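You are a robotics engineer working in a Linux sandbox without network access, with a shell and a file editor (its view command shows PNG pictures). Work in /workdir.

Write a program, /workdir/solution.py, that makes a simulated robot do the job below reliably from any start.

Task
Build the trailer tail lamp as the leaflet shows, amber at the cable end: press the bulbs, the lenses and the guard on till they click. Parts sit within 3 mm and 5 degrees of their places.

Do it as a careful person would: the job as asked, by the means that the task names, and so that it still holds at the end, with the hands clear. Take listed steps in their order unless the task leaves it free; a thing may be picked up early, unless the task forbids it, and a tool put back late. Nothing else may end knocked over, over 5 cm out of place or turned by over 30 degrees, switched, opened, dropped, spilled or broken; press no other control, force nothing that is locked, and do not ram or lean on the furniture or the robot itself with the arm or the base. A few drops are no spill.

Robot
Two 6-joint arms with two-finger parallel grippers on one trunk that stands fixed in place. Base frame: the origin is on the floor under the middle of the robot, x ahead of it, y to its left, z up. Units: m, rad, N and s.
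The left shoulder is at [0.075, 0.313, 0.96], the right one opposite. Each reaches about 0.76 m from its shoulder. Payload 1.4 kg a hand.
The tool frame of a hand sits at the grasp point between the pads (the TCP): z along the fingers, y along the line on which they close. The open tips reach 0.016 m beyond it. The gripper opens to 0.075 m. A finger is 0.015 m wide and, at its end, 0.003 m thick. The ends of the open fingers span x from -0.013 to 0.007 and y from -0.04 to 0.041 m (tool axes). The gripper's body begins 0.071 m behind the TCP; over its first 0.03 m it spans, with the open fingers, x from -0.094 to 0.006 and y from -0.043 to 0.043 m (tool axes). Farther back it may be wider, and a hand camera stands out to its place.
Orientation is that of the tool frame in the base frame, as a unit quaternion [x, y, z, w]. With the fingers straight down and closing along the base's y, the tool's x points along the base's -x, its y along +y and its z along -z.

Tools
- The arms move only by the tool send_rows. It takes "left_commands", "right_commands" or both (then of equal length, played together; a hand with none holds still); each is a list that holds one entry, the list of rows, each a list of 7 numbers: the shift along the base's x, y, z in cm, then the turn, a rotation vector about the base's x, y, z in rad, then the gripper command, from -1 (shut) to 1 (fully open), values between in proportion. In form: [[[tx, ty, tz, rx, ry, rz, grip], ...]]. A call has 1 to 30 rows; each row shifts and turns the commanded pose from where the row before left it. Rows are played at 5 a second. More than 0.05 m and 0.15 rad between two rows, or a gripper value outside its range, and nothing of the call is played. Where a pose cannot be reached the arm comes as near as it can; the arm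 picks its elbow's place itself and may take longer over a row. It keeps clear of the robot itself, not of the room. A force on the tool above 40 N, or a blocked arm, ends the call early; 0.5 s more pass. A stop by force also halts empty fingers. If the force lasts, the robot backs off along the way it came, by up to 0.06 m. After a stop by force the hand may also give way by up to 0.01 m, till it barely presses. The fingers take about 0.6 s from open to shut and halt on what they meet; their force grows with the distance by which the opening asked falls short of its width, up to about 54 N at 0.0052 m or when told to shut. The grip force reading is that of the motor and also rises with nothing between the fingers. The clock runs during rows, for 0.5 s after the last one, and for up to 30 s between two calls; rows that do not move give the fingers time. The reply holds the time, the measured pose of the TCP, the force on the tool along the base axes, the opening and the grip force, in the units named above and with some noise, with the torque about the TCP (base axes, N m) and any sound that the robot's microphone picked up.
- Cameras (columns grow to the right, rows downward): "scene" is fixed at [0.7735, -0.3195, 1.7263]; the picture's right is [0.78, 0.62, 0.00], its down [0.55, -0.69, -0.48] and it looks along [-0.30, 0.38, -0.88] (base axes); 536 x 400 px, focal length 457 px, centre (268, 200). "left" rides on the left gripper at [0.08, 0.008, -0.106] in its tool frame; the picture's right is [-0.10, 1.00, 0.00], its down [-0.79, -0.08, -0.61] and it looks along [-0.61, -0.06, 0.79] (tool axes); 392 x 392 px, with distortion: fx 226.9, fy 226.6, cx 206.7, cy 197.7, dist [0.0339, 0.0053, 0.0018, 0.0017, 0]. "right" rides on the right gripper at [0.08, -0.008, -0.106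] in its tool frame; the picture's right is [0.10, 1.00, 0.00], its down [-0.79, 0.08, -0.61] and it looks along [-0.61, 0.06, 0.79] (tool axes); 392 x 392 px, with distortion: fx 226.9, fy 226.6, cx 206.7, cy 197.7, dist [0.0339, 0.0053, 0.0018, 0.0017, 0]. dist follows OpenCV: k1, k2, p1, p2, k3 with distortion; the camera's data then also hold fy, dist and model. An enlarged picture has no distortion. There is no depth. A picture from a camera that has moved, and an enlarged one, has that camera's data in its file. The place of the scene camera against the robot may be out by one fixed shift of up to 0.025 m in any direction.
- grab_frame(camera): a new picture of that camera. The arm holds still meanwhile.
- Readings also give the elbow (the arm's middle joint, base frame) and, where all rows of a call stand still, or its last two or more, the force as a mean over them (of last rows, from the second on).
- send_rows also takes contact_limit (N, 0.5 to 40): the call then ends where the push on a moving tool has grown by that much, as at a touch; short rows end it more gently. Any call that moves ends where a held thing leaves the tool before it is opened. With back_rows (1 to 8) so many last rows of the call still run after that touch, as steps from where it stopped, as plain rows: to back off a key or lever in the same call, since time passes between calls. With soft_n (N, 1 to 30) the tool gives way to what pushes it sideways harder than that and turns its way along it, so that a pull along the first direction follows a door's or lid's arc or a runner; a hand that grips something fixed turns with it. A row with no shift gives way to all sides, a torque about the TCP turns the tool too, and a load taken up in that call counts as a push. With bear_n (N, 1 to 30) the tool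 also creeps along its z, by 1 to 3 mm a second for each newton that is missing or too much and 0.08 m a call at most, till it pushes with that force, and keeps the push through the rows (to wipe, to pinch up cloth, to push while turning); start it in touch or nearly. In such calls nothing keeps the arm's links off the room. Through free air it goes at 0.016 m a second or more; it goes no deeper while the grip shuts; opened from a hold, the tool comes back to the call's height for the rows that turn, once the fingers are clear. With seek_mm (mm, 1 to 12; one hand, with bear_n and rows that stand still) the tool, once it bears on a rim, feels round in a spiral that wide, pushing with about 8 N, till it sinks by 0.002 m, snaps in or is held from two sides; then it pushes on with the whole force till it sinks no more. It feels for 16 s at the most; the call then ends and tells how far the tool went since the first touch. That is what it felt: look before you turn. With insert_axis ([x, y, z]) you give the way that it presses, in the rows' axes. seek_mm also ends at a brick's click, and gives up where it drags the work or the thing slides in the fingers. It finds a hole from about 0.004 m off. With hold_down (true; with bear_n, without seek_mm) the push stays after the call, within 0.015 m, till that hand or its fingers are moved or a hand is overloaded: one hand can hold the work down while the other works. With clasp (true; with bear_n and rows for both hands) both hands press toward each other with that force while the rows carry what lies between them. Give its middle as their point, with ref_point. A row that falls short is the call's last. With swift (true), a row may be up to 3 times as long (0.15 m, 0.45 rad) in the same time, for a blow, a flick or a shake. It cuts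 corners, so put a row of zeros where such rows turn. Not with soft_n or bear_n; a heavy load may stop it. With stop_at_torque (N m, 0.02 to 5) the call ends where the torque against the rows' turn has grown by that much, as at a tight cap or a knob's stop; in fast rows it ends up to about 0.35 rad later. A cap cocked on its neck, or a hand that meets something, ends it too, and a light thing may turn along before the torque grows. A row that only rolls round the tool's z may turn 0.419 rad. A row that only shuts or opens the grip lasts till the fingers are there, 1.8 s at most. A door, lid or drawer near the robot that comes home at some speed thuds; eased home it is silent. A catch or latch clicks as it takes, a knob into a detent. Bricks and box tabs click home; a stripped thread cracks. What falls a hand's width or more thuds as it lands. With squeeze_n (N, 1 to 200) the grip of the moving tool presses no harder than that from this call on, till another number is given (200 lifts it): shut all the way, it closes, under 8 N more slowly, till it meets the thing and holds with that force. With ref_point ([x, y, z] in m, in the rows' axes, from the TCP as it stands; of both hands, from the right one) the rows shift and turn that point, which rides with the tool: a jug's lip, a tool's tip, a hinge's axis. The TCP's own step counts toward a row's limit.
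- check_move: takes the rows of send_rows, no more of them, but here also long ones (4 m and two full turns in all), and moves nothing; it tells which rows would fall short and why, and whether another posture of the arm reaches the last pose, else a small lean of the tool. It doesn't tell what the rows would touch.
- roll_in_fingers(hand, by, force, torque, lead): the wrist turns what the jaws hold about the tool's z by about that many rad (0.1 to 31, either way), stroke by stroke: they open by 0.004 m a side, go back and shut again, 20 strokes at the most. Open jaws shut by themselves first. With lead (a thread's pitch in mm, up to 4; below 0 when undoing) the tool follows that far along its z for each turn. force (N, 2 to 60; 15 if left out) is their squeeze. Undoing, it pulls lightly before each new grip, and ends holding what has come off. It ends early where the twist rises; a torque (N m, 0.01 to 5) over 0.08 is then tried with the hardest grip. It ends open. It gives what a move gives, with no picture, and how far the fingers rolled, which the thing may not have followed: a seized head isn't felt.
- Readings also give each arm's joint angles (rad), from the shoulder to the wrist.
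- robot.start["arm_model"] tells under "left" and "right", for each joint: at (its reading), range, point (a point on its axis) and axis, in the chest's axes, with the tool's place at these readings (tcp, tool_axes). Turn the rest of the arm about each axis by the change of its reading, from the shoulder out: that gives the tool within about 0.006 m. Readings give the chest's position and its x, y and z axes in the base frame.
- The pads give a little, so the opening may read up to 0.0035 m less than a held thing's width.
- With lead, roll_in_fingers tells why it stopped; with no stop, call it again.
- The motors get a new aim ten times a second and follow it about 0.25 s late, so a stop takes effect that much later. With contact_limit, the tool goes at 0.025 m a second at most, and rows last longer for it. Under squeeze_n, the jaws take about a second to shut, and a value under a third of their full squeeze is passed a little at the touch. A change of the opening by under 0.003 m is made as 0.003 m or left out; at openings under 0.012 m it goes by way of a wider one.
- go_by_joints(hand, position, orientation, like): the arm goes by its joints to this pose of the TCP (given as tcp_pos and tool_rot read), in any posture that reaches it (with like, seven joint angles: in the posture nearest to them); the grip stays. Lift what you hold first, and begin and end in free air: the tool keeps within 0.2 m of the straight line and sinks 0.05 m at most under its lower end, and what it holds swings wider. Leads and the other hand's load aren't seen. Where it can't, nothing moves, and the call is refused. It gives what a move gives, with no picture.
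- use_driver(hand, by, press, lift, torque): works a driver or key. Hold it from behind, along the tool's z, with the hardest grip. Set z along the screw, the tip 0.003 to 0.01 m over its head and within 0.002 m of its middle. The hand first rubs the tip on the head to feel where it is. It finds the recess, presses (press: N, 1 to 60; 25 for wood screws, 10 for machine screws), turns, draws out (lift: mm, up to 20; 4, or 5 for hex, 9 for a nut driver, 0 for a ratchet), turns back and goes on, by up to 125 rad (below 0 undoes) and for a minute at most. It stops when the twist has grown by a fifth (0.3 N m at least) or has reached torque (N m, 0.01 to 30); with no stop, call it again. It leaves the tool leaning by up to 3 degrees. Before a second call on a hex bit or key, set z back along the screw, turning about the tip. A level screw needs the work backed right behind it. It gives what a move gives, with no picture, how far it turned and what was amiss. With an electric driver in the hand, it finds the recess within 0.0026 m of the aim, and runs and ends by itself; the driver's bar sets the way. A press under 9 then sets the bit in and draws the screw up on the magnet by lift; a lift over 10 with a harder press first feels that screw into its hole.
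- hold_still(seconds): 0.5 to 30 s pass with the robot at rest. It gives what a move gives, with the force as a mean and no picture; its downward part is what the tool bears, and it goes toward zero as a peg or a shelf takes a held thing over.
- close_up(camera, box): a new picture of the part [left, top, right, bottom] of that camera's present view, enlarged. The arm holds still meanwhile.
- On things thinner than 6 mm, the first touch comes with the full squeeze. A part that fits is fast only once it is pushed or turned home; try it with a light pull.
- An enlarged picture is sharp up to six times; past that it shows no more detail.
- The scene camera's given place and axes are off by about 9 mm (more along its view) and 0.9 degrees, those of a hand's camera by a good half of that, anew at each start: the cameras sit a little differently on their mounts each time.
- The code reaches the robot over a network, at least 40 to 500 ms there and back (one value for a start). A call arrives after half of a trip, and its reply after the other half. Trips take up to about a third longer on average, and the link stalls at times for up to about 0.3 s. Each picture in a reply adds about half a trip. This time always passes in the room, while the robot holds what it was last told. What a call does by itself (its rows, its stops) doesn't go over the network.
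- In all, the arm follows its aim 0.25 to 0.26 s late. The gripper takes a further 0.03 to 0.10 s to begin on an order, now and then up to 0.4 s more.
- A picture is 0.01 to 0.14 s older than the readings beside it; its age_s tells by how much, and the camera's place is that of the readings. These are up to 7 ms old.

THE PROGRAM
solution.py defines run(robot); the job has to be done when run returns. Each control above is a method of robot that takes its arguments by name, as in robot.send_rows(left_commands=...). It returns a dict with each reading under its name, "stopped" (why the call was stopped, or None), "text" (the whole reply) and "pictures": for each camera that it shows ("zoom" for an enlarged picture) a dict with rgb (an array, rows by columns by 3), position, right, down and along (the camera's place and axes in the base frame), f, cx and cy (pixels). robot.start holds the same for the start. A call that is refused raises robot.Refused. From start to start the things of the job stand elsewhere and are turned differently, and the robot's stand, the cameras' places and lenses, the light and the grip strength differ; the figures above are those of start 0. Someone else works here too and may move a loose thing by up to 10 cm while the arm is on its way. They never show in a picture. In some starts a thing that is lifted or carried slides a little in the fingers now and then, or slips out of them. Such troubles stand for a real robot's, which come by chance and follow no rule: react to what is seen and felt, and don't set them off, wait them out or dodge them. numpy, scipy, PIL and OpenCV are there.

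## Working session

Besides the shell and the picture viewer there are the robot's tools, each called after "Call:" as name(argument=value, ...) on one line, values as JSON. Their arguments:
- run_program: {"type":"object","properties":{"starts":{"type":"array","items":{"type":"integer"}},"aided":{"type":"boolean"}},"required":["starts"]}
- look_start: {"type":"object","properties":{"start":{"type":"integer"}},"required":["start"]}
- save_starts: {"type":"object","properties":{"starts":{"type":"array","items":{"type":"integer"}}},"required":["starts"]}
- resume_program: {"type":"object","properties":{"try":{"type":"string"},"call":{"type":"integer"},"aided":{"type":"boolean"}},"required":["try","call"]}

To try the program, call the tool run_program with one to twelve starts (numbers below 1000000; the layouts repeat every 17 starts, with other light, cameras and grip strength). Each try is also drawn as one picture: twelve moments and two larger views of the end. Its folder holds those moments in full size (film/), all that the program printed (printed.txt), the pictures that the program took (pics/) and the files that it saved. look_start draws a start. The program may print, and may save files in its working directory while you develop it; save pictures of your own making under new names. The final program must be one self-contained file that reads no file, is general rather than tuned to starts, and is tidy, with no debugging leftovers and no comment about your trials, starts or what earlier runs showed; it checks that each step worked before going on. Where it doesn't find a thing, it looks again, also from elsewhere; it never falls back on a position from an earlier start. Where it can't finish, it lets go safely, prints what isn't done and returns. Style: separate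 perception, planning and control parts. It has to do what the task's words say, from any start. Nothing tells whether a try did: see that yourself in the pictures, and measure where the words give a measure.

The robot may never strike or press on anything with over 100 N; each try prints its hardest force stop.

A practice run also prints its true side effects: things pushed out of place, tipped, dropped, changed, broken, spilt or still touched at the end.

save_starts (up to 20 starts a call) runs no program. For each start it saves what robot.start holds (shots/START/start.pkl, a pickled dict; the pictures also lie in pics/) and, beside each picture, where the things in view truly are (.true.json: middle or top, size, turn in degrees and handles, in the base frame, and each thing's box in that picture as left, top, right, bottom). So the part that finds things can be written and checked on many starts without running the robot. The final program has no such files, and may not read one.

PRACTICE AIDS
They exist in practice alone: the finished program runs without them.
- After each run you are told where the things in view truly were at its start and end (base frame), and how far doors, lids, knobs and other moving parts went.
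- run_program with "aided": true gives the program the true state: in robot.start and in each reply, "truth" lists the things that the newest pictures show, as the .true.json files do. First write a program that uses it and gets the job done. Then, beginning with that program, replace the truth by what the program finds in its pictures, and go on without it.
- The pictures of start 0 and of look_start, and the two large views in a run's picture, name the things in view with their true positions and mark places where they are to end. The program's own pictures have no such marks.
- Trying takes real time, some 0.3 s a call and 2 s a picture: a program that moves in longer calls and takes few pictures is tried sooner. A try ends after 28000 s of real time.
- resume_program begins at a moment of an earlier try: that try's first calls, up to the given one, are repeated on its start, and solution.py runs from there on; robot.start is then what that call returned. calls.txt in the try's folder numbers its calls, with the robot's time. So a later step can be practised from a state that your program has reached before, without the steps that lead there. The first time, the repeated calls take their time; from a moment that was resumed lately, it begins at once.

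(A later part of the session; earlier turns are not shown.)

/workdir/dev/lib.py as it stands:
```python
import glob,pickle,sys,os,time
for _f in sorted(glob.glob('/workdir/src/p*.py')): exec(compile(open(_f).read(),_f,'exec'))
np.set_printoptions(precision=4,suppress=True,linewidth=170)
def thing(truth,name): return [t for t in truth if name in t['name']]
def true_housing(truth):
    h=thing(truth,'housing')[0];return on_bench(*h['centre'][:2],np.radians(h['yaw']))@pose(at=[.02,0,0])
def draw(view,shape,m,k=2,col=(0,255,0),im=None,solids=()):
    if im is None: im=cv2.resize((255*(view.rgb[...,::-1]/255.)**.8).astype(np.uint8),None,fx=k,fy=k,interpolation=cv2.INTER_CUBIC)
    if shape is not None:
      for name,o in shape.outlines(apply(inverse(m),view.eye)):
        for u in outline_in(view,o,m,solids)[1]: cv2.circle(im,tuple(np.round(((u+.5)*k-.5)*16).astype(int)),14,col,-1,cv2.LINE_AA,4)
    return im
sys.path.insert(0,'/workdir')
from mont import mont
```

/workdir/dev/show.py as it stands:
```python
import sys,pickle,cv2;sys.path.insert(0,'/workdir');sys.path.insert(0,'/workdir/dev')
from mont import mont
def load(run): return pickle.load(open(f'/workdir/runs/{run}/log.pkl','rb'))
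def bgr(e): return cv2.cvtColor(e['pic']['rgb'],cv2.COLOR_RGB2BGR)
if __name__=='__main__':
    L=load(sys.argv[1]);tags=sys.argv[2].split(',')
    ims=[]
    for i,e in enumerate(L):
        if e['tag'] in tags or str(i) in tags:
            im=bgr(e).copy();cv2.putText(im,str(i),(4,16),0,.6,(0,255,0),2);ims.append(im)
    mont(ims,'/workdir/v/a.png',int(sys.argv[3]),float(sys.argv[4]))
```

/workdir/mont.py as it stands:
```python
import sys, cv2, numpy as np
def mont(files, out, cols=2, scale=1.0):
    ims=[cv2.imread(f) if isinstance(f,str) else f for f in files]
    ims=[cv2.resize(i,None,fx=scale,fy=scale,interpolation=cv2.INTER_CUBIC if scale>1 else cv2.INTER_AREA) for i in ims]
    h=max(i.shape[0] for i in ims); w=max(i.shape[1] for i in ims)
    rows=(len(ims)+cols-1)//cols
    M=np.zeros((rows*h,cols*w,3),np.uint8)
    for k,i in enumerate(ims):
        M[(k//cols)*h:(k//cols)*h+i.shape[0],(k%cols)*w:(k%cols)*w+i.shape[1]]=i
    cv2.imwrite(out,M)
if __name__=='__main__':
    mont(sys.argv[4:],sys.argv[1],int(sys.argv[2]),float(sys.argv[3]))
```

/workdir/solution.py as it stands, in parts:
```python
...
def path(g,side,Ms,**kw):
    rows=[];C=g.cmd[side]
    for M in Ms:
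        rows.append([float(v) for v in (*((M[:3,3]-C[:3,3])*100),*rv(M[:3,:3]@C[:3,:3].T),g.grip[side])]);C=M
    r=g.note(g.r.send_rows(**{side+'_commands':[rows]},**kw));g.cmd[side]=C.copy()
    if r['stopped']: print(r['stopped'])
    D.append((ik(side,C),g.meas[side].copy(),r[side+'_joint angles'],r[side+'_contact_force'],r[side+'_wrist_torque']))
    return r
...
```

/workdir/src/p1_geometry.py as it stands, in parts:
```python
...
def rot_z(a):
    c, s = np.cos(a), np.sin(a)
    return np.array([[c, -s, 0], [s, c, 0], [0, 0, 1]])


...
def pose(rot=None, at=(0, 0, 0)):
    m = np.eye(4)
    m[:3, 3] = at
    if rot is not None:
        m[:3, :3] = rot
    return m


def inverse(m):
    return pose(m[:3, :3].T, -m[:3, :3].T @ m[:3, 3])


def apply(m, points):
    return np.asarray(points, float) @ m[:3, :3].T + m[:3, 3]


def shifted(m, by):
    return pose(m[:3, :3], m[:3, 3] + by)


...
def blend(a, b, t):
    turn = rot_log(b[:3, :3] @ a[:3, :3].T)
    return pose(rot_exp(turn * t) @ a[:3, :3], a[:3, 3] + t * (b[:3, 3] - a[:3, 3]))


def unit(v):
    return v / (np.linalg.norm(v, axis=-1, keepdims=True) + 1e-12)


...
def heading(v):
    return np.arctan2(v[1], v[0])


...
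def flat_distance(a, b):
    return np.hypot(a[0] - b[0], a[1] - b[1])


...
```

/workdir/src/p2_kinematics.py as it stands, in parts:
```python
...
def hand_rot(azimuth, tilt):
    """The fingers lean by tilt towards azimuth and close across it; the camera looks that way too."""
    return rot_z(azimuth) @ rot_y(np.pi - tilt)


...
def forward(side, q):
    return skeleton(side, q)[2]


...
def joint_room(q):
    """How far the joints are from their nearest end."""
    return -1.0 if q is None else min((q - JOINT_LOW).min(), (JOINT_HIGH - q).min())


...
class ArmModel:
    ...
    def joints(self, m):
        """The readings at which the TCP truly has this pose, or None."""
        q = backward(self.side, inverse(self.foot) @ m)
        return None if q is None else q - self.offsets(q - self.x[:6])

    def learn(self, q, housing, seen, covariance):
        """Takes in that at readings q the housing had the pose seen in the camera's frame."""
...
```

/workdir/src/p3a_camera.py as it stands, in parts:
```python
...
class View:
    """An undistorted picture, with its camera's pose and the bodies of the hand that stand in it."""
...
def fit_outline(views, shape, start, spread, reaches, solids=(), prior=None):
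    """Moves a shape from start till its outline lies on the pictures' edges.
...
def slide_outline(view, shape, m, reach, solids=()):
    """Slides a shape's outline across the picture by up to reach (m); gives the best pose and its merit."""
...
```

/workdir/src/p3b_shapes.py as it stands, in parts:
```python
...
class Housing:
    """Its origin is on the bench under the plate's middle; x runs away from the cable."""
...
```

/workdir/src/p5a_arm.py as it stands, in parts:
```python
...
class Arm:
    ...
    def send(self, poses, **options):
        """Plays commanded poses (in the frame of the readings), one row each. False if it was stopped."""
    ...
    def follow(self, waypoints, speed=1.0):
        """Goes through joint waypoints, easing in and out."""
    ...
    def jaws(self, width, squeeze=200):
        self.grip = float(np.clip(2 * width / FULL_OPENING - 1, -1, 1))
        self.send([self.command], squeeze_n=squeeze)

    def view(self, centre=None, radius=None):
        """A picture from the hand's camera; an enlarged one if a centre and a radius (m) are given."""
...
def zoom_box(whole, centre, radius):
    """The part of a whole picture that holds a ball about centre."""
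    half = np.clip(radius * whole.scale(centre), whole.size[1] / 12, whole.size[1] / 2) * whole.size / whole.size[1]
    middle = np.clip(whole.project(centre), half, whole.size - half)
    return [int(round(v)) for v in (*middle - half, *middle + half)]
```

View /workdir/v/a.png

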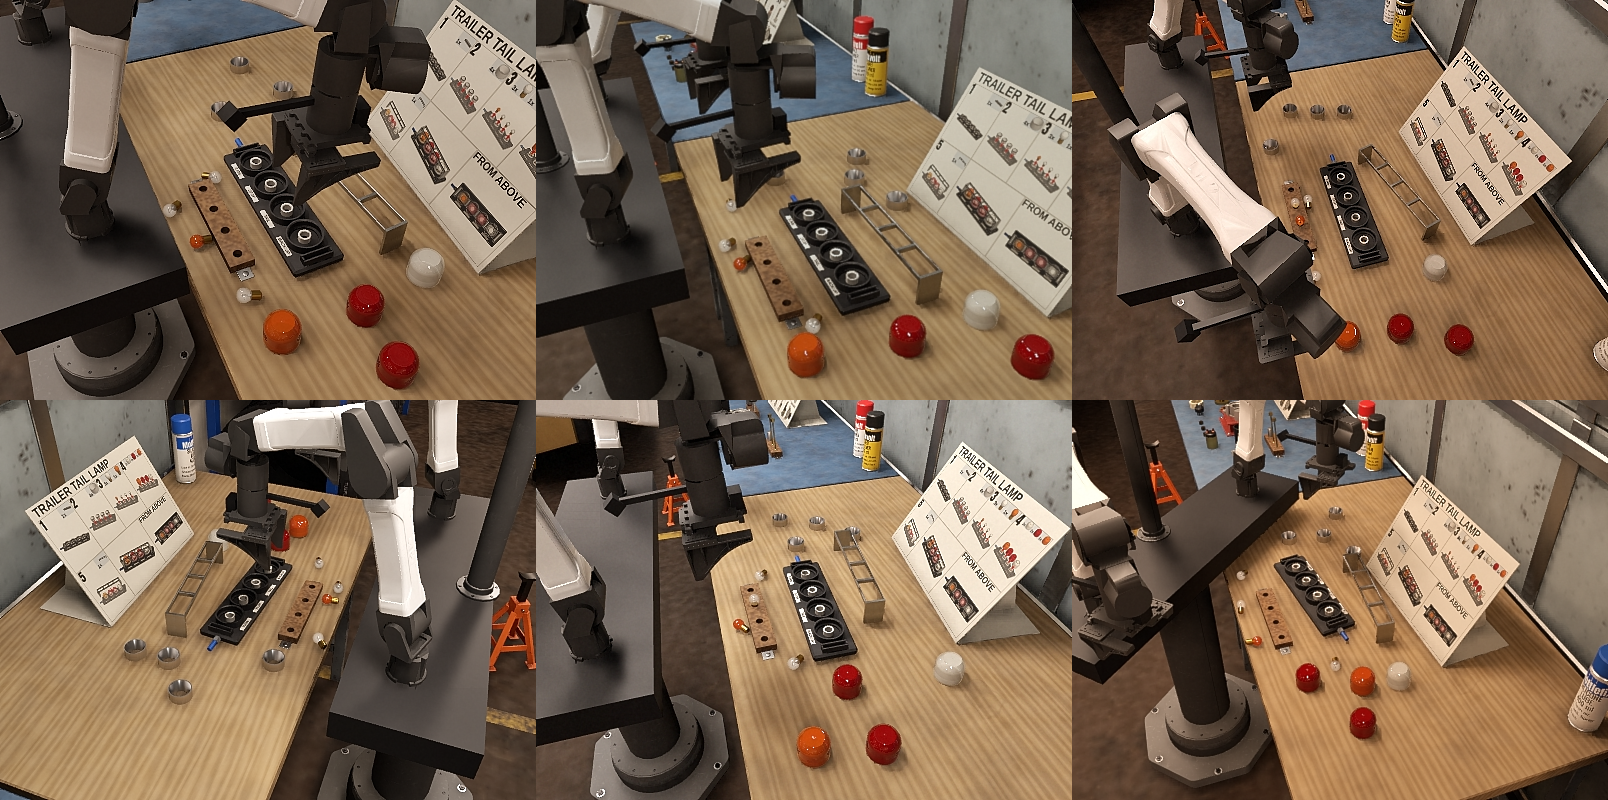

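```bash
cd /workdir && cat > dev/layouts.py <<'E'
import json,glob,numpy as np
def layout(s):
    T={}
    for f in glob.glob(f'/workdir/shots/{s}/pics/*.true.json'):
        d=json.load(open(f))
        for t in (d if isinstance(d,list) else d['things']): T[(t['name'],tuple(t['centre']))]=t
    return list(T.values())
if __name__=='__main__':
  for s in range(17):
    L=layout(s);o=[]
    for n,k in (('housing','H'),('guard','G'),('reflector','R'),('bulb','B'),('lens','L')):
        o.append(k+' '+' '.join('%d,%d'%(round(t['centre'][0]*100),round(t['centre'][1]*100))+(('/%d'%t['yaw'] if t['tilt']>20 or k!='B' else '/up') if k in'HGB' else '') for t in L if n in t['name']))
    print(s,' | '.join(o))
E
python3 dev/layouts.py; python3 -c "
import sys;sys.path.insert(0,'dev')
from layouts import *
print(set(t['name'] for s in range(17) for t in layout(s)))"
```

```text
0 H 45,15/-47 | G 54,21/143 | R 52,49 28,59 41,36 35,42 | B 36,3/163 27,19/-65 39,-2/-113 30,8/131 | L 64,-17 74,-7 65,-5 68,6
1 H 38,-26/-90 | G 50,-30/94 | R 61,-3 50,18 38,2 55,4 | B 22,-31/55 29,-16/-170 25,-44/-70 20,-22/89 | L 27,-53 39,-64 40,-54 53,-52
2 H 46,3/-39 | G 55,10/-45 | R 50,25 27,23 40,34 20,41 | B 35,-14/-71 24,-3/-76 51,-18/163 40,-3/37 | L 66,-34 79,-14 64,-14 70,5
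3 H 44,-33/-89 | G 54,-39/-88 | R 42,-6 64,-26 64,-5 59,-14 | B 28,-33/-18 30,-13/143 34,-52/-44 26,-26/89 | L 31,-58 62,-70 47,-60 61,-60
4 H 38,-28/-84 | G 52,-19/-80 | R 50,16 37,-6 47,4 56,8 | B 20,-31/155 24,-7/108 24,-43/-65 21,-26/114 | L 32,-56 49,-56 52,-40 62,-47
5 H 43,-26/-90 | G 58,-21/-112 | R 46,12 48,-1 57,6 30,-7 | B 36,-33/-26 36,-19/-16 32,-46/-63 26,-24/-143 | L 37,-63 51,-50 40,-51 63,-53
6 H 45,-28/-90 | G 58,-28/105 | R 54,6 38,11 46,8 29,-2 | B 32,-31/up 35,-24/-152 31,-46/174 32,-25/up | L 35,-61 57,-68 46,-62 59,-51
7 H 38,-26/-90 | G 52,-32/80 | R 19,-33 48,0 64,-3 58,-10 | B 26,-31/up 30,-21/-115 30,-41/-149 26,-25/up | L 28,-54 59,-64 49,-61 60,-52
8 H 38,24/-90 | G 49,27/90 | R 19,29 46,51 57,39 45,60 | B 26,19/up 30,31/-66 31,12/-8 26,25/up | L 44,-14 63,-18 48,5 60,-9
9 H 45,9/-94 | G 57,10/-82 | R 32,25 60,32 46,40 52,32 | B 26,1/-110 25,16/-169 33,-13/-126 26,-5/-132 | L 43,-27 57,-37 45,-18 61,-12
10 H 39,-24/-89 | G 50,-29/-87 | R 59,-30 28,-12 44,-1 56,4 | B 30,-30/-30 31,-19/135 32,-46/135 26,-25/up | L 38,-61 39,-71 48,-53 65,-48
11 H 39,-29/-85 | G 55,-32/-104 | R 34,-6 52,10 34,5 55,-10 | B 22,-33/62 26,-20/up 27,-47/154 21,-28/-130 | L 32,-67 47,-65 26,-58 42,-56
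12 H 39,9/-49 | G 49,14/-42 | R 28,50 41,34 61,16 34,40 | B 33,-3/up 19,15/-108 43,-12/-73 26,9/33 | L 65,-29 77,-20 51,-16 57,-7
13 H 50,-16/-92 | G 62,-12/-95 | R 69,8 51,22 52,7 61,16 | B 32,-21/-107 40,-3/100 41,-34/91 36,-15/up | L 39,-53 51,-56 49,-42 69,-44
14 H 46,10/-49 | G 56,18/-44 | R 44,45 31,29 40,36 23,34 | B 36,-7/122 22,13/-168 44,-7/up 28,-1/-113 | L 61,-17 74,-18 63,-8 72,3
15 H 41,7/144 | G 54,12/-48 | R 42,30 21,28 27,47 30,34 | B 35,-14/-101 18,7/146 56,-12/170 26,-5/-113 | L 64,-15 69,-25 53,-19 71,-10
16 H 39,7/-48 | G 49,12/-50 | R 20,9 49,25 21,35 27,29 | B 30,-8/-117 25,2/117 50,-14/-138 27,-4/-95 | L 64,-25 74,-21 59,-9 69,-4
{'tail lamp housing', 'stone guard', 'reflector', 'white lens', 'end cover', 'leaflet', 'amber lens', 'clear bulb', 'amber bulb', 'red lens'}
```

```bash
cd /workdir && python3 dev/show.py 004_start9 9,10,11,12,13,14,16,20,24,30,35,45 4 1
```

```text
(no output)
```

View /workdir/v/a.png

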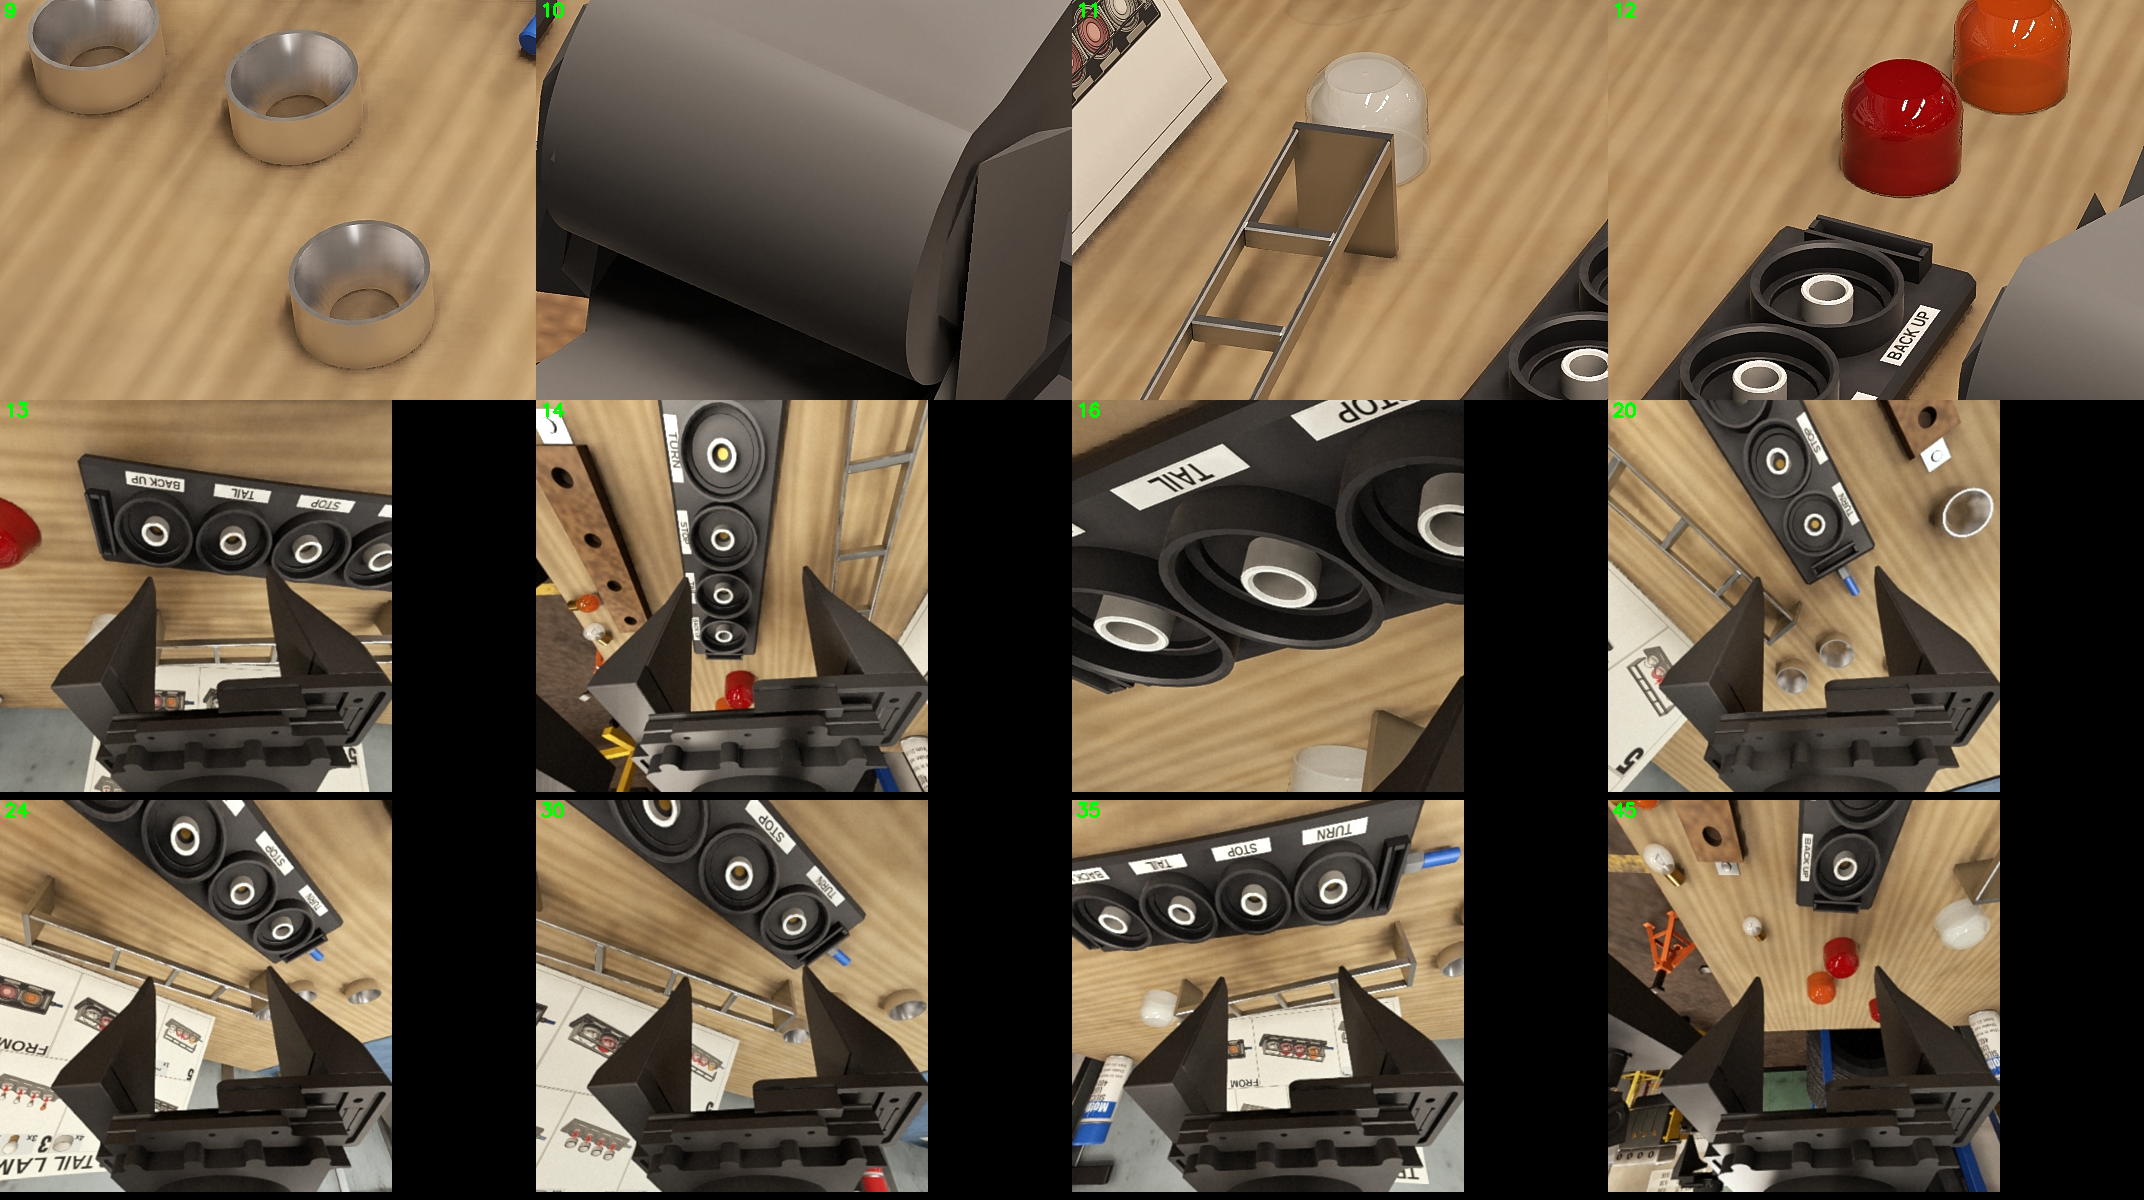

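```bash
cd /workdir && cat solution.py && head -c 5000 runs/006_start9/printed.txt
```

```text
import sys;sys.path.insert(0,'/workdir/dev')
from core import *
def path(g,side,Ms,**kw):
    rows=[];C=g.cmd[side]
    for M in Ms:
        rows.append([float(v) for v in (*((M[:3,3]-C[:3,3])*100),*rv(M[:3,:3]@C[:3,:3].T),g.grip[side])]);C=M
    r=g.note(g.r.send_rows(**{side+'_commands':[rows]},**kw));g.cmd[side]=C.copy()
    if r['stopped']: print(r['stopped'])
    D.append((ik(side,C),g.meas[side].copy(),r[side+'_joint angles'],r[side+'_contact_force'],r[side+'_wrist_torque']))
    return r
D=[]
def run(robot):
    g=Rig(robot);side='right'
    g.move('left',T(hand_rot(1.3,0),BASE['left']+[.08,.27,.04]))
    rd=lambda: ik(side,g.meas[side])
    def err(M): return '(%.1f %.1f %.1f)'%tuple((g.meas[side][:3,3]-M[:3,3])*1000)
    for M in (T(hand_rot(0,0),[.42,-.30,.84]),T(hand_rot(.2,.5),[.58,-.25,.88]),T(hand_rot(1.2,0),[.3,-.2,.84])):
        g.move(side,M,extra=2);q0=ik(side,M)
        up=np.sign(ik(side,T(p=[0,0,.01])@M)-q0);up[up==0]=1
        for name,amp,n in (('fast',.035,1),('mid',.035,3),('slow',.035,8)):
            off=np.zeros(6);out=[]
            for it in range(7):
                path(g,side,[fk(side,q0+off+up*amp)]*2+[fk(side,q0+off+up*amp*(1-(k+1)/n)) for k in range(n)]);out.append(err(M))
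                off-=(rd()-q0)*(1 if it==0 else .5)
            print(name,*out,np.round(off*1000))
        for name,n in (('vert3',3),('vert8',8)):
            off=np.zeros(6);out=[]
            for it in range(7):
                B=fk(side,q0+off)
                path(g,side,[T(p=[0,0,.024])@B]*2+[T(p=[0,0,.024*(1-(k+1)/n)])@B for k in range(n)]);out.append(err(M))
                off-=(rd()-q0)*(1 if it==0 else .5)
            print(name,*out,np.round(off*1000))
        A=np.array([.008,.016,.016,.016,.016,.012])
        for name,sc,n,hold in (('dith',2,10,1),('dith-slow',1.6,8,2),('dith-long',2,20,1)):
            off=np.zeros(6);out=[]
            for it in range(7):
                path(g,side,[fk(side,q0+off+up*A*sc*(-1)**k*(1-k/n)) for k in range(n+1) for h in range(hold)]);out.append(err(M))
                off-=(rd()-q0)*(1 if it==0 else .5)
            print(name,*out,np.round(off*1000))
    pickle.dump(D,open('D.pkl','wb'))
fast (4.8 2.5 8.1) (-1.7 -0.5 -0.9) (1.5 0.6 0.9) (0.1 -0.7 -1.0) (-1.8 0.2 -1.5) (0.6 -0.9 -0.2) (0.0 -0.4 -1.6) [-6. 11. 11. -3. -4. -4.]
mid (1.4 0.5 2.5) (2.3 1.2 4.1) (0.3 0.3 2.2) (0.0 -0.3 0.4) (1.4 -0.3 1.3) (-0.9 0.0 -1.0) (-1.6 0.4 -2.4) [-5. 12.  3. -1. -5. -5.]
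slow (3.1 1.0 6.0) (0.3 -0.2 0.3) (-0.1 -0.6 0.7) (-0.8 0.7 -1.0) (0.3 0.4 0.4) (-0.4 -0.6 0.0) (0.2 0.3 0.4) [-6. 15.  6. -4. -8. -7.]
vert3 (3.1 0.2 6.3) (0.4 0.2 1.1) (0.3 -0.1 1.1) (0.1 -0.2 -0.2) (-0.4 -0.3 0.2) (0.7 0.1 0.8) (0.4 -0.1 -0.1) [ -2.  13.  15. -11.  -3.   2.]
vert8 (1.8 -0.1 4.8) (1.2 0.0 2.2) (0.5 0.1 1.0) (0.3 0.7 1.2) (0.4 0.0 0.3) (-0.5 0.4 -0.4) (0.9 0.3 1.0) [-2. 15. 10. -8.  0. -1.]
dith (1.0 -1.0 0.2) (-1.9 0.3 -0.1) (0.8 -0.3 0.0) (-1.7 -0.5 -0.2) (-1.2 -0.5 -0.7) (2.1 0.0 1.8) (-0.2 0.4 -0.2) [ 4.  2. -1. -0.  3.  6.]
dith-slow (-0.1 -1.0 -0.2) (0.9 -0.5 -0.8) (-2.7 -0.5 -0.1) (0.9 0.1 0.8) (-0.2 0.8 -0.2) (-0.5 0.8 -0.2) (1.8 -0.4 1.2) [ 4.  0.  0. -0.  4.  4.]
dith-long (-0.6 -1.0 -0.6) (-0.1 0.0 0.3) (-0.3 0.1 1.6) (0.1 0.6 -0.6) (0.7 -0.7 0.3) (-1.0 0.2 0.4) (-0.2 0.4 -0.5) [ 3.  1. -2. -2.  4.  3.]
fast (2.4 2.3 9.9) (0.1 1.1 0.5) (-0.8 -0.6 -3.4) (0.3 -0.2 -1.1) (-0.3 -0.8 1.0) (-0.5 0.5 0.9) (1.0 0.1 1.1) [-5. 13.  9. -4. -4. -1.]
mid (1.4 0.8 6.5) (1.3 0.5 5.5) (-0.1 -0.7 0.3) (0.1 0.3 1.1) (0.0 -0.2 0.5) (-0.4 -0.6 -2.1) (-0.6 0.5 -1.7) [-2. 16.  1.  0. -5. -6.]
slow (1.8 0.1 8.7) (-1.0 0.2 -0.9) (1.3 0.0 1.5) (-0.7 -0.4 -0.7) (0.4 -1.2 0.4) (0.3 0.4 -0.4) (-0.7 0.1 -2.5) [ 0. 14.  1.  1. -3. -1.]
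vert3 (1.2 -1.0 1.3) (-1.2 -0.9 -3.7) (-0.1 -1.0 0.2) (-0.4 -0.4 -1.4) (0.0 -0.3 -0.6) (-0.3 -0.2 -0.4) (0.7 -0.2 0.8) [ 5. -6.  7. -4.  1.  7.]
vert8 (0.4 -0.9 0.8) (-0.2 -1.0 -0.3) (0.1 -0.7 0.0) (-0.1 -0.7 0.0) (0.7 -0.7 1.4) (-0.2 -0.5 -1.1) (0.0 -0.1 -0.3) [ 7. -1.  5. -4.  6.  8.]
dith (-1.2 -2.4 -1.6) (0.4 0.2 -1.9) (0.8 -0.5 1.6) (0.1 -0.3 -1.0) (1.3 0.3 1.6) (-0.8 -0.2 -1.9) (-1.1 -0.2 -0.8) [  6.   1. -12.   9.   5.   5.]
dith-slow (-0.7 -3.0 -0.9) (-0.9 0.6 -4.1) (1.3 0.8 2.0) (1.1 0.3 0.8) (-1.2 -0.6 -3.4) (0.4 -1.3 2.4) (-0.4 -0.2 1.4) [ 7.  2. -8.  6.  4.  7.]
dith-long (0.2 -3.7 -1.9) (0.1 0.8 0.3) (-1.0 0.1 -1.7) (-0.2 1.6 1.8) (-1.0 0.3 -1.6) (0.0 -0.4 1.3) (0.8 0.5 0.5) [ 5.  1. -8.  7.  3.  4.]
fast (2.5 1.2 3.4) (-0.2 -0.6 0.3) (0.4 0.4 1.1) (0.2 0.3 0.0) (0.6 0.2 0.0) (-0.2 -0.1 -0.6) (0.0 -0.3 1.3) [-1. 15.  3. -0. -4.  0.]
mid (1.4 -1.0 2.8) (0.8 0.1 0.5) (0.8 0.9 0.4) (0.1 0.3 -0.4) (0.4 0.3 0.5) (0.1 -0.8 -0.1) (-1.1 0.3 0.7) [ 1. 15. -1. -0. -7.  2.]
slow (0.6 -1.0 2.1) (1.1 1.2 1.2) (0.7 0.7 -0.3) (0.0 0.7 1.3) (-0.1 0.6 0.1) (0.1 0.1 0.1) (-0.2 0.2 0.6) [-5. 13.  1. -1. -9. -4.]
vert3 (1.7 0.8 3.3) (0.2 0.5 0.0) (0.3 0.2 0.6) (-0.8 -0.5 -0.3) (-0.1 -0.1 -0.2) (0.5 0.2 0.2) (0.6 0.5 0.2) [-2.  7.  9. -7. -4. -5.]
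vert8 (2.5 1.6 3.5) (-0.7 -0.7 -0.6) (0.6 0.5 0.6) (-0.5 -0.4 0.2) (0.1 -0.2 -0.4) (-0.1 -0.1 -0.3) (0.2 0.2 0.0) [-3.  9.  5. -2. -4.  2.]
dith (-0.6 0.6 -1.4) (0.6 0.0 -0.1) (0.6 -0.8 0.9) (-0.7 -0.8 0.8) (0.3 0.4 -0.5) (-0.8 -0.1 -0.2) (0.4 -0.1 -0.6) [ 1. -3. -2.  3.  3.  1.]
dith-slow (-0.1 -1.0 -1.3) (0.2 0.6 -0.5) (0.0 -0.2 -0.3) (0.2 0.2 0.7) (1.1 0.9 1.2) (0.3 0.8 -0.2) (-0.8 -0.1 -0.7) [ 4. -5.  2.  2.  5. -0.]
dith-long (0.1 -0.5 -0.7) (0.6 0.3 -0.4) (-0.5 0.5 -0.6) (0.6 0.8 0.2) (0.1 0.9 0.4) (-1.0 0.3 -0.6) (0.4 0.9 -0.6) [-2. -8.  3.  3.  2. -6.]
```

```bash
cd /workdir && cat > dev/xp.py <<'E'
from lib import *
class Spy:
    """wraps robot: keeps truth, last picture and text"""
    def __init__(s,r): s.r=r;s.start=r.start;s.Refused=r.Refused;s.truth=r.start.get('truth');s.n=0;s.last=None
    def __getattr__(s,name):
        f=getattr(s.r,name)
        def call(**kw):
            r=f(**kw);s.n+=1
            if 'truth' in r: s.truth=r['truth']
            if r.get('pictures'): s.pic=list(r['pictures'].values())[0]
            s.last=r
            return r
        return call
def mm(v): return np.round(np.asarray(v)*1000,1)
class Lab:
    def __init__(s,robot):
        s.r=Spy(robot);s.arms={k:Arm(s.r,k) for k in SIDES};s.log=[];s.H=true_housing(s.r.truth);s.lag={k:np.zeros(6) for k in SIDES};s.t0=list(s.r.truth)
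        s.scene=View(robot.start['pictures']['scene'])
    def snap(s,a,tag,c=None,rad=None):
        v=a.view(c,rad);s.log.append(dict(cam=a.side,tag=tag,pic=s.r.pic,q=v.q,width=a.width,x=a.model.x.copy(),mount=a.model.given_mount,truth=s.r.truth,H=s.H,call=s.r.n));return v
    def peek(s,tag,c,rad=.07):
        s.r.close_up(camera='scene',box=zoom_box(s.scene,np.array(c),rad));s.log.append(dict(cam='scene',tag=tag,pic=s.r.pic,truth=s.r.truth,call=s.r.n))
    def save(s): pickle.dump(s.log,open('log.pkl','wb'))
    def near(s,name,p):
        L=thing(s.r.truth,name)
        return min(L,key=lambda t:np.linalg.norm(np.array(t['centre'])-p)) if L else None
    def out(s,a,p): return heading(np.array(p)-ARM_FOOT[a.side])
    def go(s,a,m,speed=1.):
        q=a.model.joints(m);assert joint_room(q)>0,(q,m);a.follow([q],speed)
    def line(s,a,m,step=.01,**kw):
        t=a.tcp;n=int(np.linalg.norm(t[:3,3]-m[:3,3])/step)+1
        return a.send([forward(a.side,a.model.joints(blend(t,m,(k+1)/n))+s.lag[a.side]) for k in range(n)],**kw)
    def arrive(s,a,m,rise=.018,tol=.0005,tries=6,way=UP):
        q0=a.model.joints(m);o=[]
        for it in range(tries):
            B=forward(a.side,q0+s.lag[a.side]);a.send([shifted(B,way*h) for h in (rise,*np.linspace(rise,0,6))])
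            e=a.tcp[:3,3]-m[:3,3];o.append(str(mm(e)))
            if np.hypot(*e[:2])<tol and abs(e[2])<3*tol: break
            s.lag[a.side]=s.lag[a.side]-(a.q+a.play-q0)*(1 if it==0 else .6)
        print('   arrive',*o)
    def sight(s,a,tag='cal',first=False):
        v=s.snap(a,tag);S=Housing();H=s.H
        m=max((slide_outline(v,S,H@pose(rot_z(y)),.03) for y in ((0,.04,-.04,.08,-.08) if len(a.model.sightings)<2 else (0,))),key=lambda x:x[1])[0]
        F=fit_outline([v],S,m,[.02]*3+[.08]*3,(.004,.003,.002,.001,.001));tcp=a.tcp[:3,3]
        print('   sight %.2f %d'%(F.support,F.count),mm(apply(F.pose@inverse(H),tcp)-tcp),end='')
        if F.support>.5: a.model.learn(v.q,H,v.from_world@F.pose,F.covariance)
    def calibrate(s,a,n=10):
        rng=np.random.default_rng(0);k=0
        s.go(a,shifted(a.tcp,UP*max(0,.97-a.tcp[2,3])))
        while k<n:
            P=apply(s.H,[rng.uniform(-.1,.1),0,.03]);R=hand_rot(s.out(a,P)+rng.uniform(-1.3,1.3),rng.uniform(-.3,.7))
            cam=pose(R)@a.model.mount;d=rng.uniform(.2,.26);ray=cam[:3,:3]@unit(np.array([0,-.3,1]))
            m=pose(R,P-ray*d-cam[:3,3]);q=a.model.joints(m)
            if joint_room(q)<.1 or m[2,3]<.86 or (m@a.model.mount)[2,3]<.87 or (m@a.model.mount)[0,3]<.2 or m[0,3]>.52: continue
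            a.follow([q]);s.sight(a);k+=1
        print('\n',mm(a.model.x))
    def show(s,a,note):
        r=s.r.last;print(note,'tcp',mm(a.tcp[:3,3]),'w',mm(a.width),'F',a.force,'g',r.get(a.side+'_grip_force'),'stop',r.get('stopped'))
    def words(s): print('      TEXT',[l for l in s.r.last['text'].splitlines() if not l.startswith(('left_','right_','chest','time_s','truth'))][:6])
E
cat > solution.py <<'E'
import sys;sys.path.insert(0,'/workdir/dev')
from xp import *
def pick(L,a,t,z,az,tilt,width=.075,squeeze=200,tag=''):
    c=np.array(t['centre']);m=pose(hand_rot(az,tilt),[c[0],c[1],z])
    L.go(a,shifted(a.tcp,UP*max(0,.9-a.tcp[2,3])));L.go(a,shifted(m,UP*.13));a.jaws(width);L.snap(a,tag+'_far')
    L.line(a,shifted(m,UP*.05));L.snap(a,tag+'_pre');L.snap(a,tag+'_prez',c,.045)
    L.arrive(a,m,tol=.001,tries=3);L.snap(a,tag+'_at');a.jaws(0,squeeze);L.show(a,'closed');L.words()
    L.line(a,shifted(m,UP*.03),.005);L.line(a,shifted(m,UP*.13));L.snap(a,tag+'_held');L.show(a,'lifted')
    t=L.near(t['name'],a.tcp[:3,3]);off=np.array(t['centre'])-a.tcp[:3,3];print('   in hand',mm(off),'expected',mm(c-m[:3,3]),t['tilt'])
    return off
def rel(L,name,p,note):
    t=L.near(name,p);print('  ',note,t and (mm(apply(inverse(L.H),t['centre'])),t['tilt']))
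def put(L,a,name,R,off,seat,clear,tag,force=10,opening=.004):
    m=pose(R,seat-off)
    L.go(a,shifted(m,UP*.09));L.arrive(a,shifted(m,UP*(clear+.003)));L.snap(a,tag+'_hover');L.snap(a,tag+'_hoverz',seat,.05);rel(L,name,seat,'hover');L.peek(tag+'_s',seat)
    for k in range(int((clear+.003+force/750)/.003)+1):
        a.send([shifted(a.command,-UP*.003)]);print('     down',mm(a.tcp[:3,3]-m[:3,3]),mm(a.command[2,3]-forward(a.side,a.q)[2,3]),a.force,mm(a.width),a.sounds);a.sounds=''
    L.snap(a,tag+'_down');rel(L,name,seat,'down');L.peek(tag+'_s',seat)
    if a.tcp[2,3]-m[2,3]>.003:
        a.send([a.command]*3,bear_n=force,seek_mm=3,insert_axis=[0,0,-1]);L.words();L.show(a,'seek');L.snap(a,tag+'_seek');rel(L,name,seat,'seek')
    a.send([forward(a.side,a.q+L.lag[a.side])]);a.jaws(a.width+opening+.004);L.line(a,shifted(a.tcp,UP*.06),.006);L.snap(a,tag+'_after');L.snap(a,tag+'_afterz',seat,.05);rel(L,name,seat,'after');L.peek(tag+'_s',seat)
def run(robot):
  L=Lab(robot);a=L.arms['right']
  try:
    L.calibrate(a);H=L.H
    near=lambda n,p:min(thing(L.t0,n),key=lambda t:flat_distance(t['centre'],p))
    t=near('reflector',(.38,.02));az=L.out(a,t['centre']);off=pick(L,a,t,.769,az,0,.065,20,'r')
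    seat=apply(H,[-.102,0,.031]);az2=0.3;put(L,a,'reflector',hand_rot(az2,0),rot_z(az2-az)@off,seat,.014,'r',5)
    t=near('red lens',(.40,-.54));az=L.out(a,t['centre']);off=pick(L,a,t,.773,az,0,.075,30,'l')
    seat=apply(H,[.034,0,.046]);az2=-1.4;put(L,a,'lens',hand_rot(az2,0),rot_z(az2-az)@off,seat,.011,'l',25)
    for t in thing(L.t0,'bulb'):
        c=np.array(t['centre']);print(t)
        m=pose(hand_rot(L.out(a,c)+(0 if c[0]>.27 else .9*np.sign(c[1]+.3)),0),c+[0.03,0,.09])
        try:
            L.go(a,shifted(a.tcp,UP*max(0,.9-a.tcp[2,3])));L.go(a,m);L.snap(a,'b_pre');L.snap(a,'b_prez',c,.035)
        except Exception as e: print(repr(e))
    t=thing(L.t0,'guard')[0];c=np.array(t['centre'])
    for az,tilt in((0,.4),(1.3,0),(-1.3,0)):
        L.go(a,pose(hand_rot(az,tilt),c+[-.03,0,.12]));L.snap(a,'g');L.snap(a,'gz',c+[0,0,.03],.05)
  finally: L.save()
E
```

```text
(no output)
```

Call:
run_program(starts=[1], aided=true)

```text
start 1: the program ran to its end; ended at 222 s after 133 calls; force stops 0; side effects: none; picture: runs/007_start1/film.png
truly, at the start (base frame, m): tail lamp housing middle [0.38, -0.26, 0.757], turned -90.0 degrees; reflector middle [0.611, -0.034, 0.751], turned -84.0 degrees; reflector middle [0.495, 0.183, 0.751], turned 17.0 degrees; reflector middle [0.385, 0.023, 0.751], turned -139.0 degrees; reflector middle [0.546, 0.043, 0.751], turned -126.0 degrees; amber bulb middle [0.221, -0.308, 0.75], turned 55.0 degrees; amber lens middle [0.269, -0.526, 0.763], turned 44.0 degrees; clear bulb middle [0.292, -0.164, 0.75], turned -170.0 degrees; red lens middle [0.394, -0.639, 0.763], turned 19.0 degrees; clear bulb middle [0.252, -0.443, 0.75], turned -70.0 degrees; red lens middle [0.405, -0.537, 0.763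], turned 84.0 degrees; clear bulb middle [0.199, -0.215, 0.75], turned 89.0 degrees; white lens middle [0.533, -0.516, 0.763], turned -148.0 degrees; stone guard middle [0.501, -0.304, 0.771], turned 94.0 degrees; end cover middle [0.385, 0.655, 0.755], turned -90.0 degrees; leaflet middle [0.729, -0.353, 0.873], turned -95.0 degrees
truly, at the end (base frame, m): tail lamp housing middle [0.38, -0.26, 0.757], turned -90.0 degrees; reflector middle [0.611, -0.034, 0.751], turned -84.0 degrees; reflector middle [0.495, 0.183, 0.751], turned 17.0 degrees; reflector middle [0.38, -0.179, 0.769], turned -169.0 degrees; reflector middle [0.546, 0.043, 0.751], turned -126.0 degrees; amber bulb middle [0.221, -0.308, 0.75], turned 55.0 degrees; amber lens middle [0.269, -0.526, 0.763], turned 44.0 degrees; clear bulb middle [0.292, -0.164, 0.75], turned -170.0 degrees; red lens middle [0.394, -0.639, 0.763], turned 19.0 degrees; clear bulb middle [0.252, -0.443, 0.75], turned -70.0 degrees; red lens middle [0.38, -0.314, 0.785], turned 39.0 degrees; clear bulb middle [0.199, -0.215, 0.75], turned 89.0 degrees; white lens middle [0.533, -0.516, 0.763], turned -148.0 degrees; stone guard middle [0.501, -0.304, 0.771], turned 94.0 degrees; leaflet middle [0.729, -0.353, 0.873], turned -95.0 degrees; end cover middle [0.385, 0.655, 0.755], turned -90.0 degrees
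2 [-1.3 -1.3  5.2] 45.2 
     down [-0.6 -0.9  8.5] -12.8 [-0.2 -0.5  7.9] 45.2 
     down [-0.4 -0.9  8.4] -15.8 [-3.1 -0.9  8.7] 45.2 
     down [-0.4 -0.9  8.2] -18.6 [-1.3 -1.3  8.5] 45.2 
   down (array([-101.,    4.,   42.]), 0)
      TEXT ["right joints allow a turn about the tool's z of: [2.094, -2.094]", 'the right tool went since the first touch: [-0.0001, 0.0002, -0.0007]']
seek tcp [ 380.2 -179.4  792. ] w 45.2 F [ 0.56 -0.08  8.73] g 16.6 stop None
   seek (array([-101.,    4.,   42.]), 2)
   after (array([-101.,    0.,   29.]), 0)
   arrive [-3.6  4.   5.8] [-0.3 -0.   0.8]
closed tcp [ 403.4 -536.9  771.4] w 55.1 F [-0.45  1.13  1.32] g 26.3 stop None
      TEXT ["right joints allow a turn about the tool's z of: [2.269, -1.92]"]
lifted tcp [ 402.  -536.9  887.2] w 55.1 F [ 4.9 -2.9 -0.9] g None stop None
   in hand [ 1.  -0.1 -9.2] expected [  0.   0. -10.] 2
   arrive [1.7 0.2 0.9] [-1.2  0.7 -0.4] [-0.1  0.5  0.6]
   hover (array([36.,  0., 64.]), 1)
     down [ 0.5  0.3 11.5] -7.0 [-0.3 -0.1  1.4] 55.1 
     down [0.7 0.3 8.4] -6.9 [ 0.1 -0.1  2.7] 55.1 
     down [0.  0.9 6.7] -8.3 [-1.6 -0.2  1.9] 55.1 
     down [0.  1.2 3.4] -7.9 [ 0.1 -0.6  2.6] 55.1 
     down [-0.4  1.6 -0.5] -6.9 [0.  0.1 2.7] 55.1 
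     down [ 0.2  1.5 -1.9] -8.5 [-0.5  0.2  3.7] 55.1 
     down [ 0.2  1.6 -2.3] -11.1 [-1.3  0.6  4.8] 55.1 
     down [ 0.2  1.7 -2.8] -13.6 [-2.1  0.   7.5] 55.1 
     down [ 0.3  1.7 -3. ] -16.4 [-2.3 -0.1  8.4] 55.1 
     down [ 0.4  1.9 -3.5] -18.9 [-3.2 -0.2 11.4] 55.1 
     down [ 0.4  1.9 -3.9] -21.5 [-3.3 -0.7 13.9] 55.1 
     down [ 0.4  2.2 -4.3] -24.0 [-4.6  0.1 14.9] 55.1 
     down [ 0.4  2.6 -4.8] -26.5 [-4.5  0.6 17.6] 55.1 
     down [ 0.   2.6 -5.9] -28.4 [-3.7  0.4 18.8] 55.1 
     down [-0.1  2.8 -6.2] -31.1 [-4.2 -0.5 21.5] 55.1 
     down [ 0.1  2.6 -6.6] -33.7 [-4.5 -0.5 23.3] 55.1 
   down (array([34.,  0., 45.]), 0)
   after (array([34.,  0., 45.]), 0)
{'name': 'amber bulb', 'centre': [0.221, -0.308, 0.75], 'size': [0.024, 0.024, 0.04], 'yaw': 55.0, 'tilt': 79, 'foot_top_z': [0.732, 0.769]}
{'name': 'clear bulb', 'centre': [0.292, -0.164, 0.75], 'size': [0.024, 0.024, 0.04], 'yaw': -170.0, 'tilt': 79, 'foot_top_z': [0.732, 0.769]}
{'name': 'clear bulb', 'centre': [0.252, -0.443, 0.75], 'size': [0.024, 0.024, 0.04], 'yaw': -70.0, 'tilt': 79, 'foot_top_z': [0.732, 0.769]}
{'name': 'clear bulb', 'centre': [0.199, -0.215, 0.75], 'size': [0.024, 0.024, 0.04], 'yaw': 89.0, 'tilt': 79, 'foot_top_z': [0.732, 0.769]}
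```

```bash
cd /workdir && head -30 runs/007_start1/printed.txt | cut -c1-900; python3 dev/show.py 007_start1 r_pre,r_prez,r_at,r_held,r_hover,r_hoverz,r_down,r_seek,r_after,r_afterz,r_s 5 0.8
```

```text
   sight 0.84 418 [ 8.2 -0.5  3.6]   sight 0.85 463 [ 0.3 -4.4 -2.8]   sight 0.80 438 [2.7 2.  3. ]   sight 0.81 469 [ 0.5  0.4 -0. ]   sight 0.81 301 [ 0.2  0.7 -0.5]   sight 0.84 450 [ 0.4 -0.1 -0.3]   sight 0.79 375 [-1.1 -0.2 -0. ]   sight 0.78 466 [-0.9  0.2  0.4]   sight 0.82 457 [-0.4  0.2  0.3]   sight 0.86 464 [0.7 0.3 0.1]
 [  0.1   1.3  15.   75.9   4.6  96.9   5.5   3.5  -2.2  21.2  -5.4  -6.1  -2.  -18.6   6.6   0.4  -2.2  -6.3  -4.7   1.9   2.6]
   arrive [3.6 2.3 9.1] [-0.6  0.4 -0.1]
closed tcp [383.2  23.4 764.8] w 45.2 F [-0.44  0.23  1.29] g 16.3 stop None
      TEXT ["right joints allow a turn about the tool's z of: [2.094, -1.92]"]
lifted tcp [386.7  26.3 892. ] w 45.2 F [2.1 1.  1.1] g None stop None
   in hand [ -1.7   0.7 -14. ] expected [  0.   0. -18.] 0
   arrive [-2.9  1.  -3. ] [ 0.5  1.8 -0.9] [-0.4  0.5 -0.3] [0.4 0.3 0.6] [ 0.3 -0.  -0.1]
   hover (array([-101.,    5.,   49.]), 1)
     down [ 0.1 -0.5 13. ] -2.4 [-2.4 -0.1  1.5] 45.2 
     down [-0.9 -1.   9.7] -2.0 [-4.8 -2.3  0.8] 45.2 
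     down [-0.7 -0.9  9.3] -4.6 [-2.8 -0.6  1.9] 45.2 
     down [-0.7 -0.9  9.2] -7.5 [-3.3 -1.4  4.2] 45.2 
     down [-0.6 -0.9  8.9] -10.2 [-1.3 -1.3  5.2] 45.2 
     down [-0.6 -0.9  8.5] -12.8 [-0.2 -0.5  7.9] 45.2 
     down [-0.4 -0.9  8.4] -15.8 [-3.1 -0.9  8.7] 45.2 
     down [-0.4 -0.9  8.2] -18.6 [-1.3 -1.3  8.5] 45.2 
   down (array([-101.,    4.,   42.]), 0)
      TEXT ["right joints allow a turn about the tool's z of: [2.094, -2.094]", 'the right tool went since the first touch: [-0.0001, 0.0002, -0.0007]']
seek tcp [ 380.2 -179.4  792. ] w 45.2 F [ 0.56 -0.08  8.73] g 16.6 stop None
   seek (array([-101.,    4.,   42.]), 2)
   after (array([-101.,    0.,   29.]), 0)
   arrive [-3.6  4.   5.8] [-0.3 -0.   0.8]
closed tcp [ 403.4 -536.9  771.4] w 55.1 F [-0.45  1.13  1.32] g 26.3 stop None
      TEXT ["right joints allow a turn about the tool's z of: [2.269, -1.92]"]
lifted tcp [ 402.  -536.9  887.2] w 55.1 F [ 4.9 -2.9 -0.9] g None stop None
   in hand [ 1.  -0.1 -9.2] expected [  0.   0. -10.] 2
   arrive [1.7 0.2 0.9] [-1.2  0.7 -0.4] [-0.1  0.5  0.6]
   hover (array([36.,  0., 64.]), 1)
     down [ 0.5  0.3 11.5] -7.0 [-0.3 -0.1  1.4] 55.1 
```

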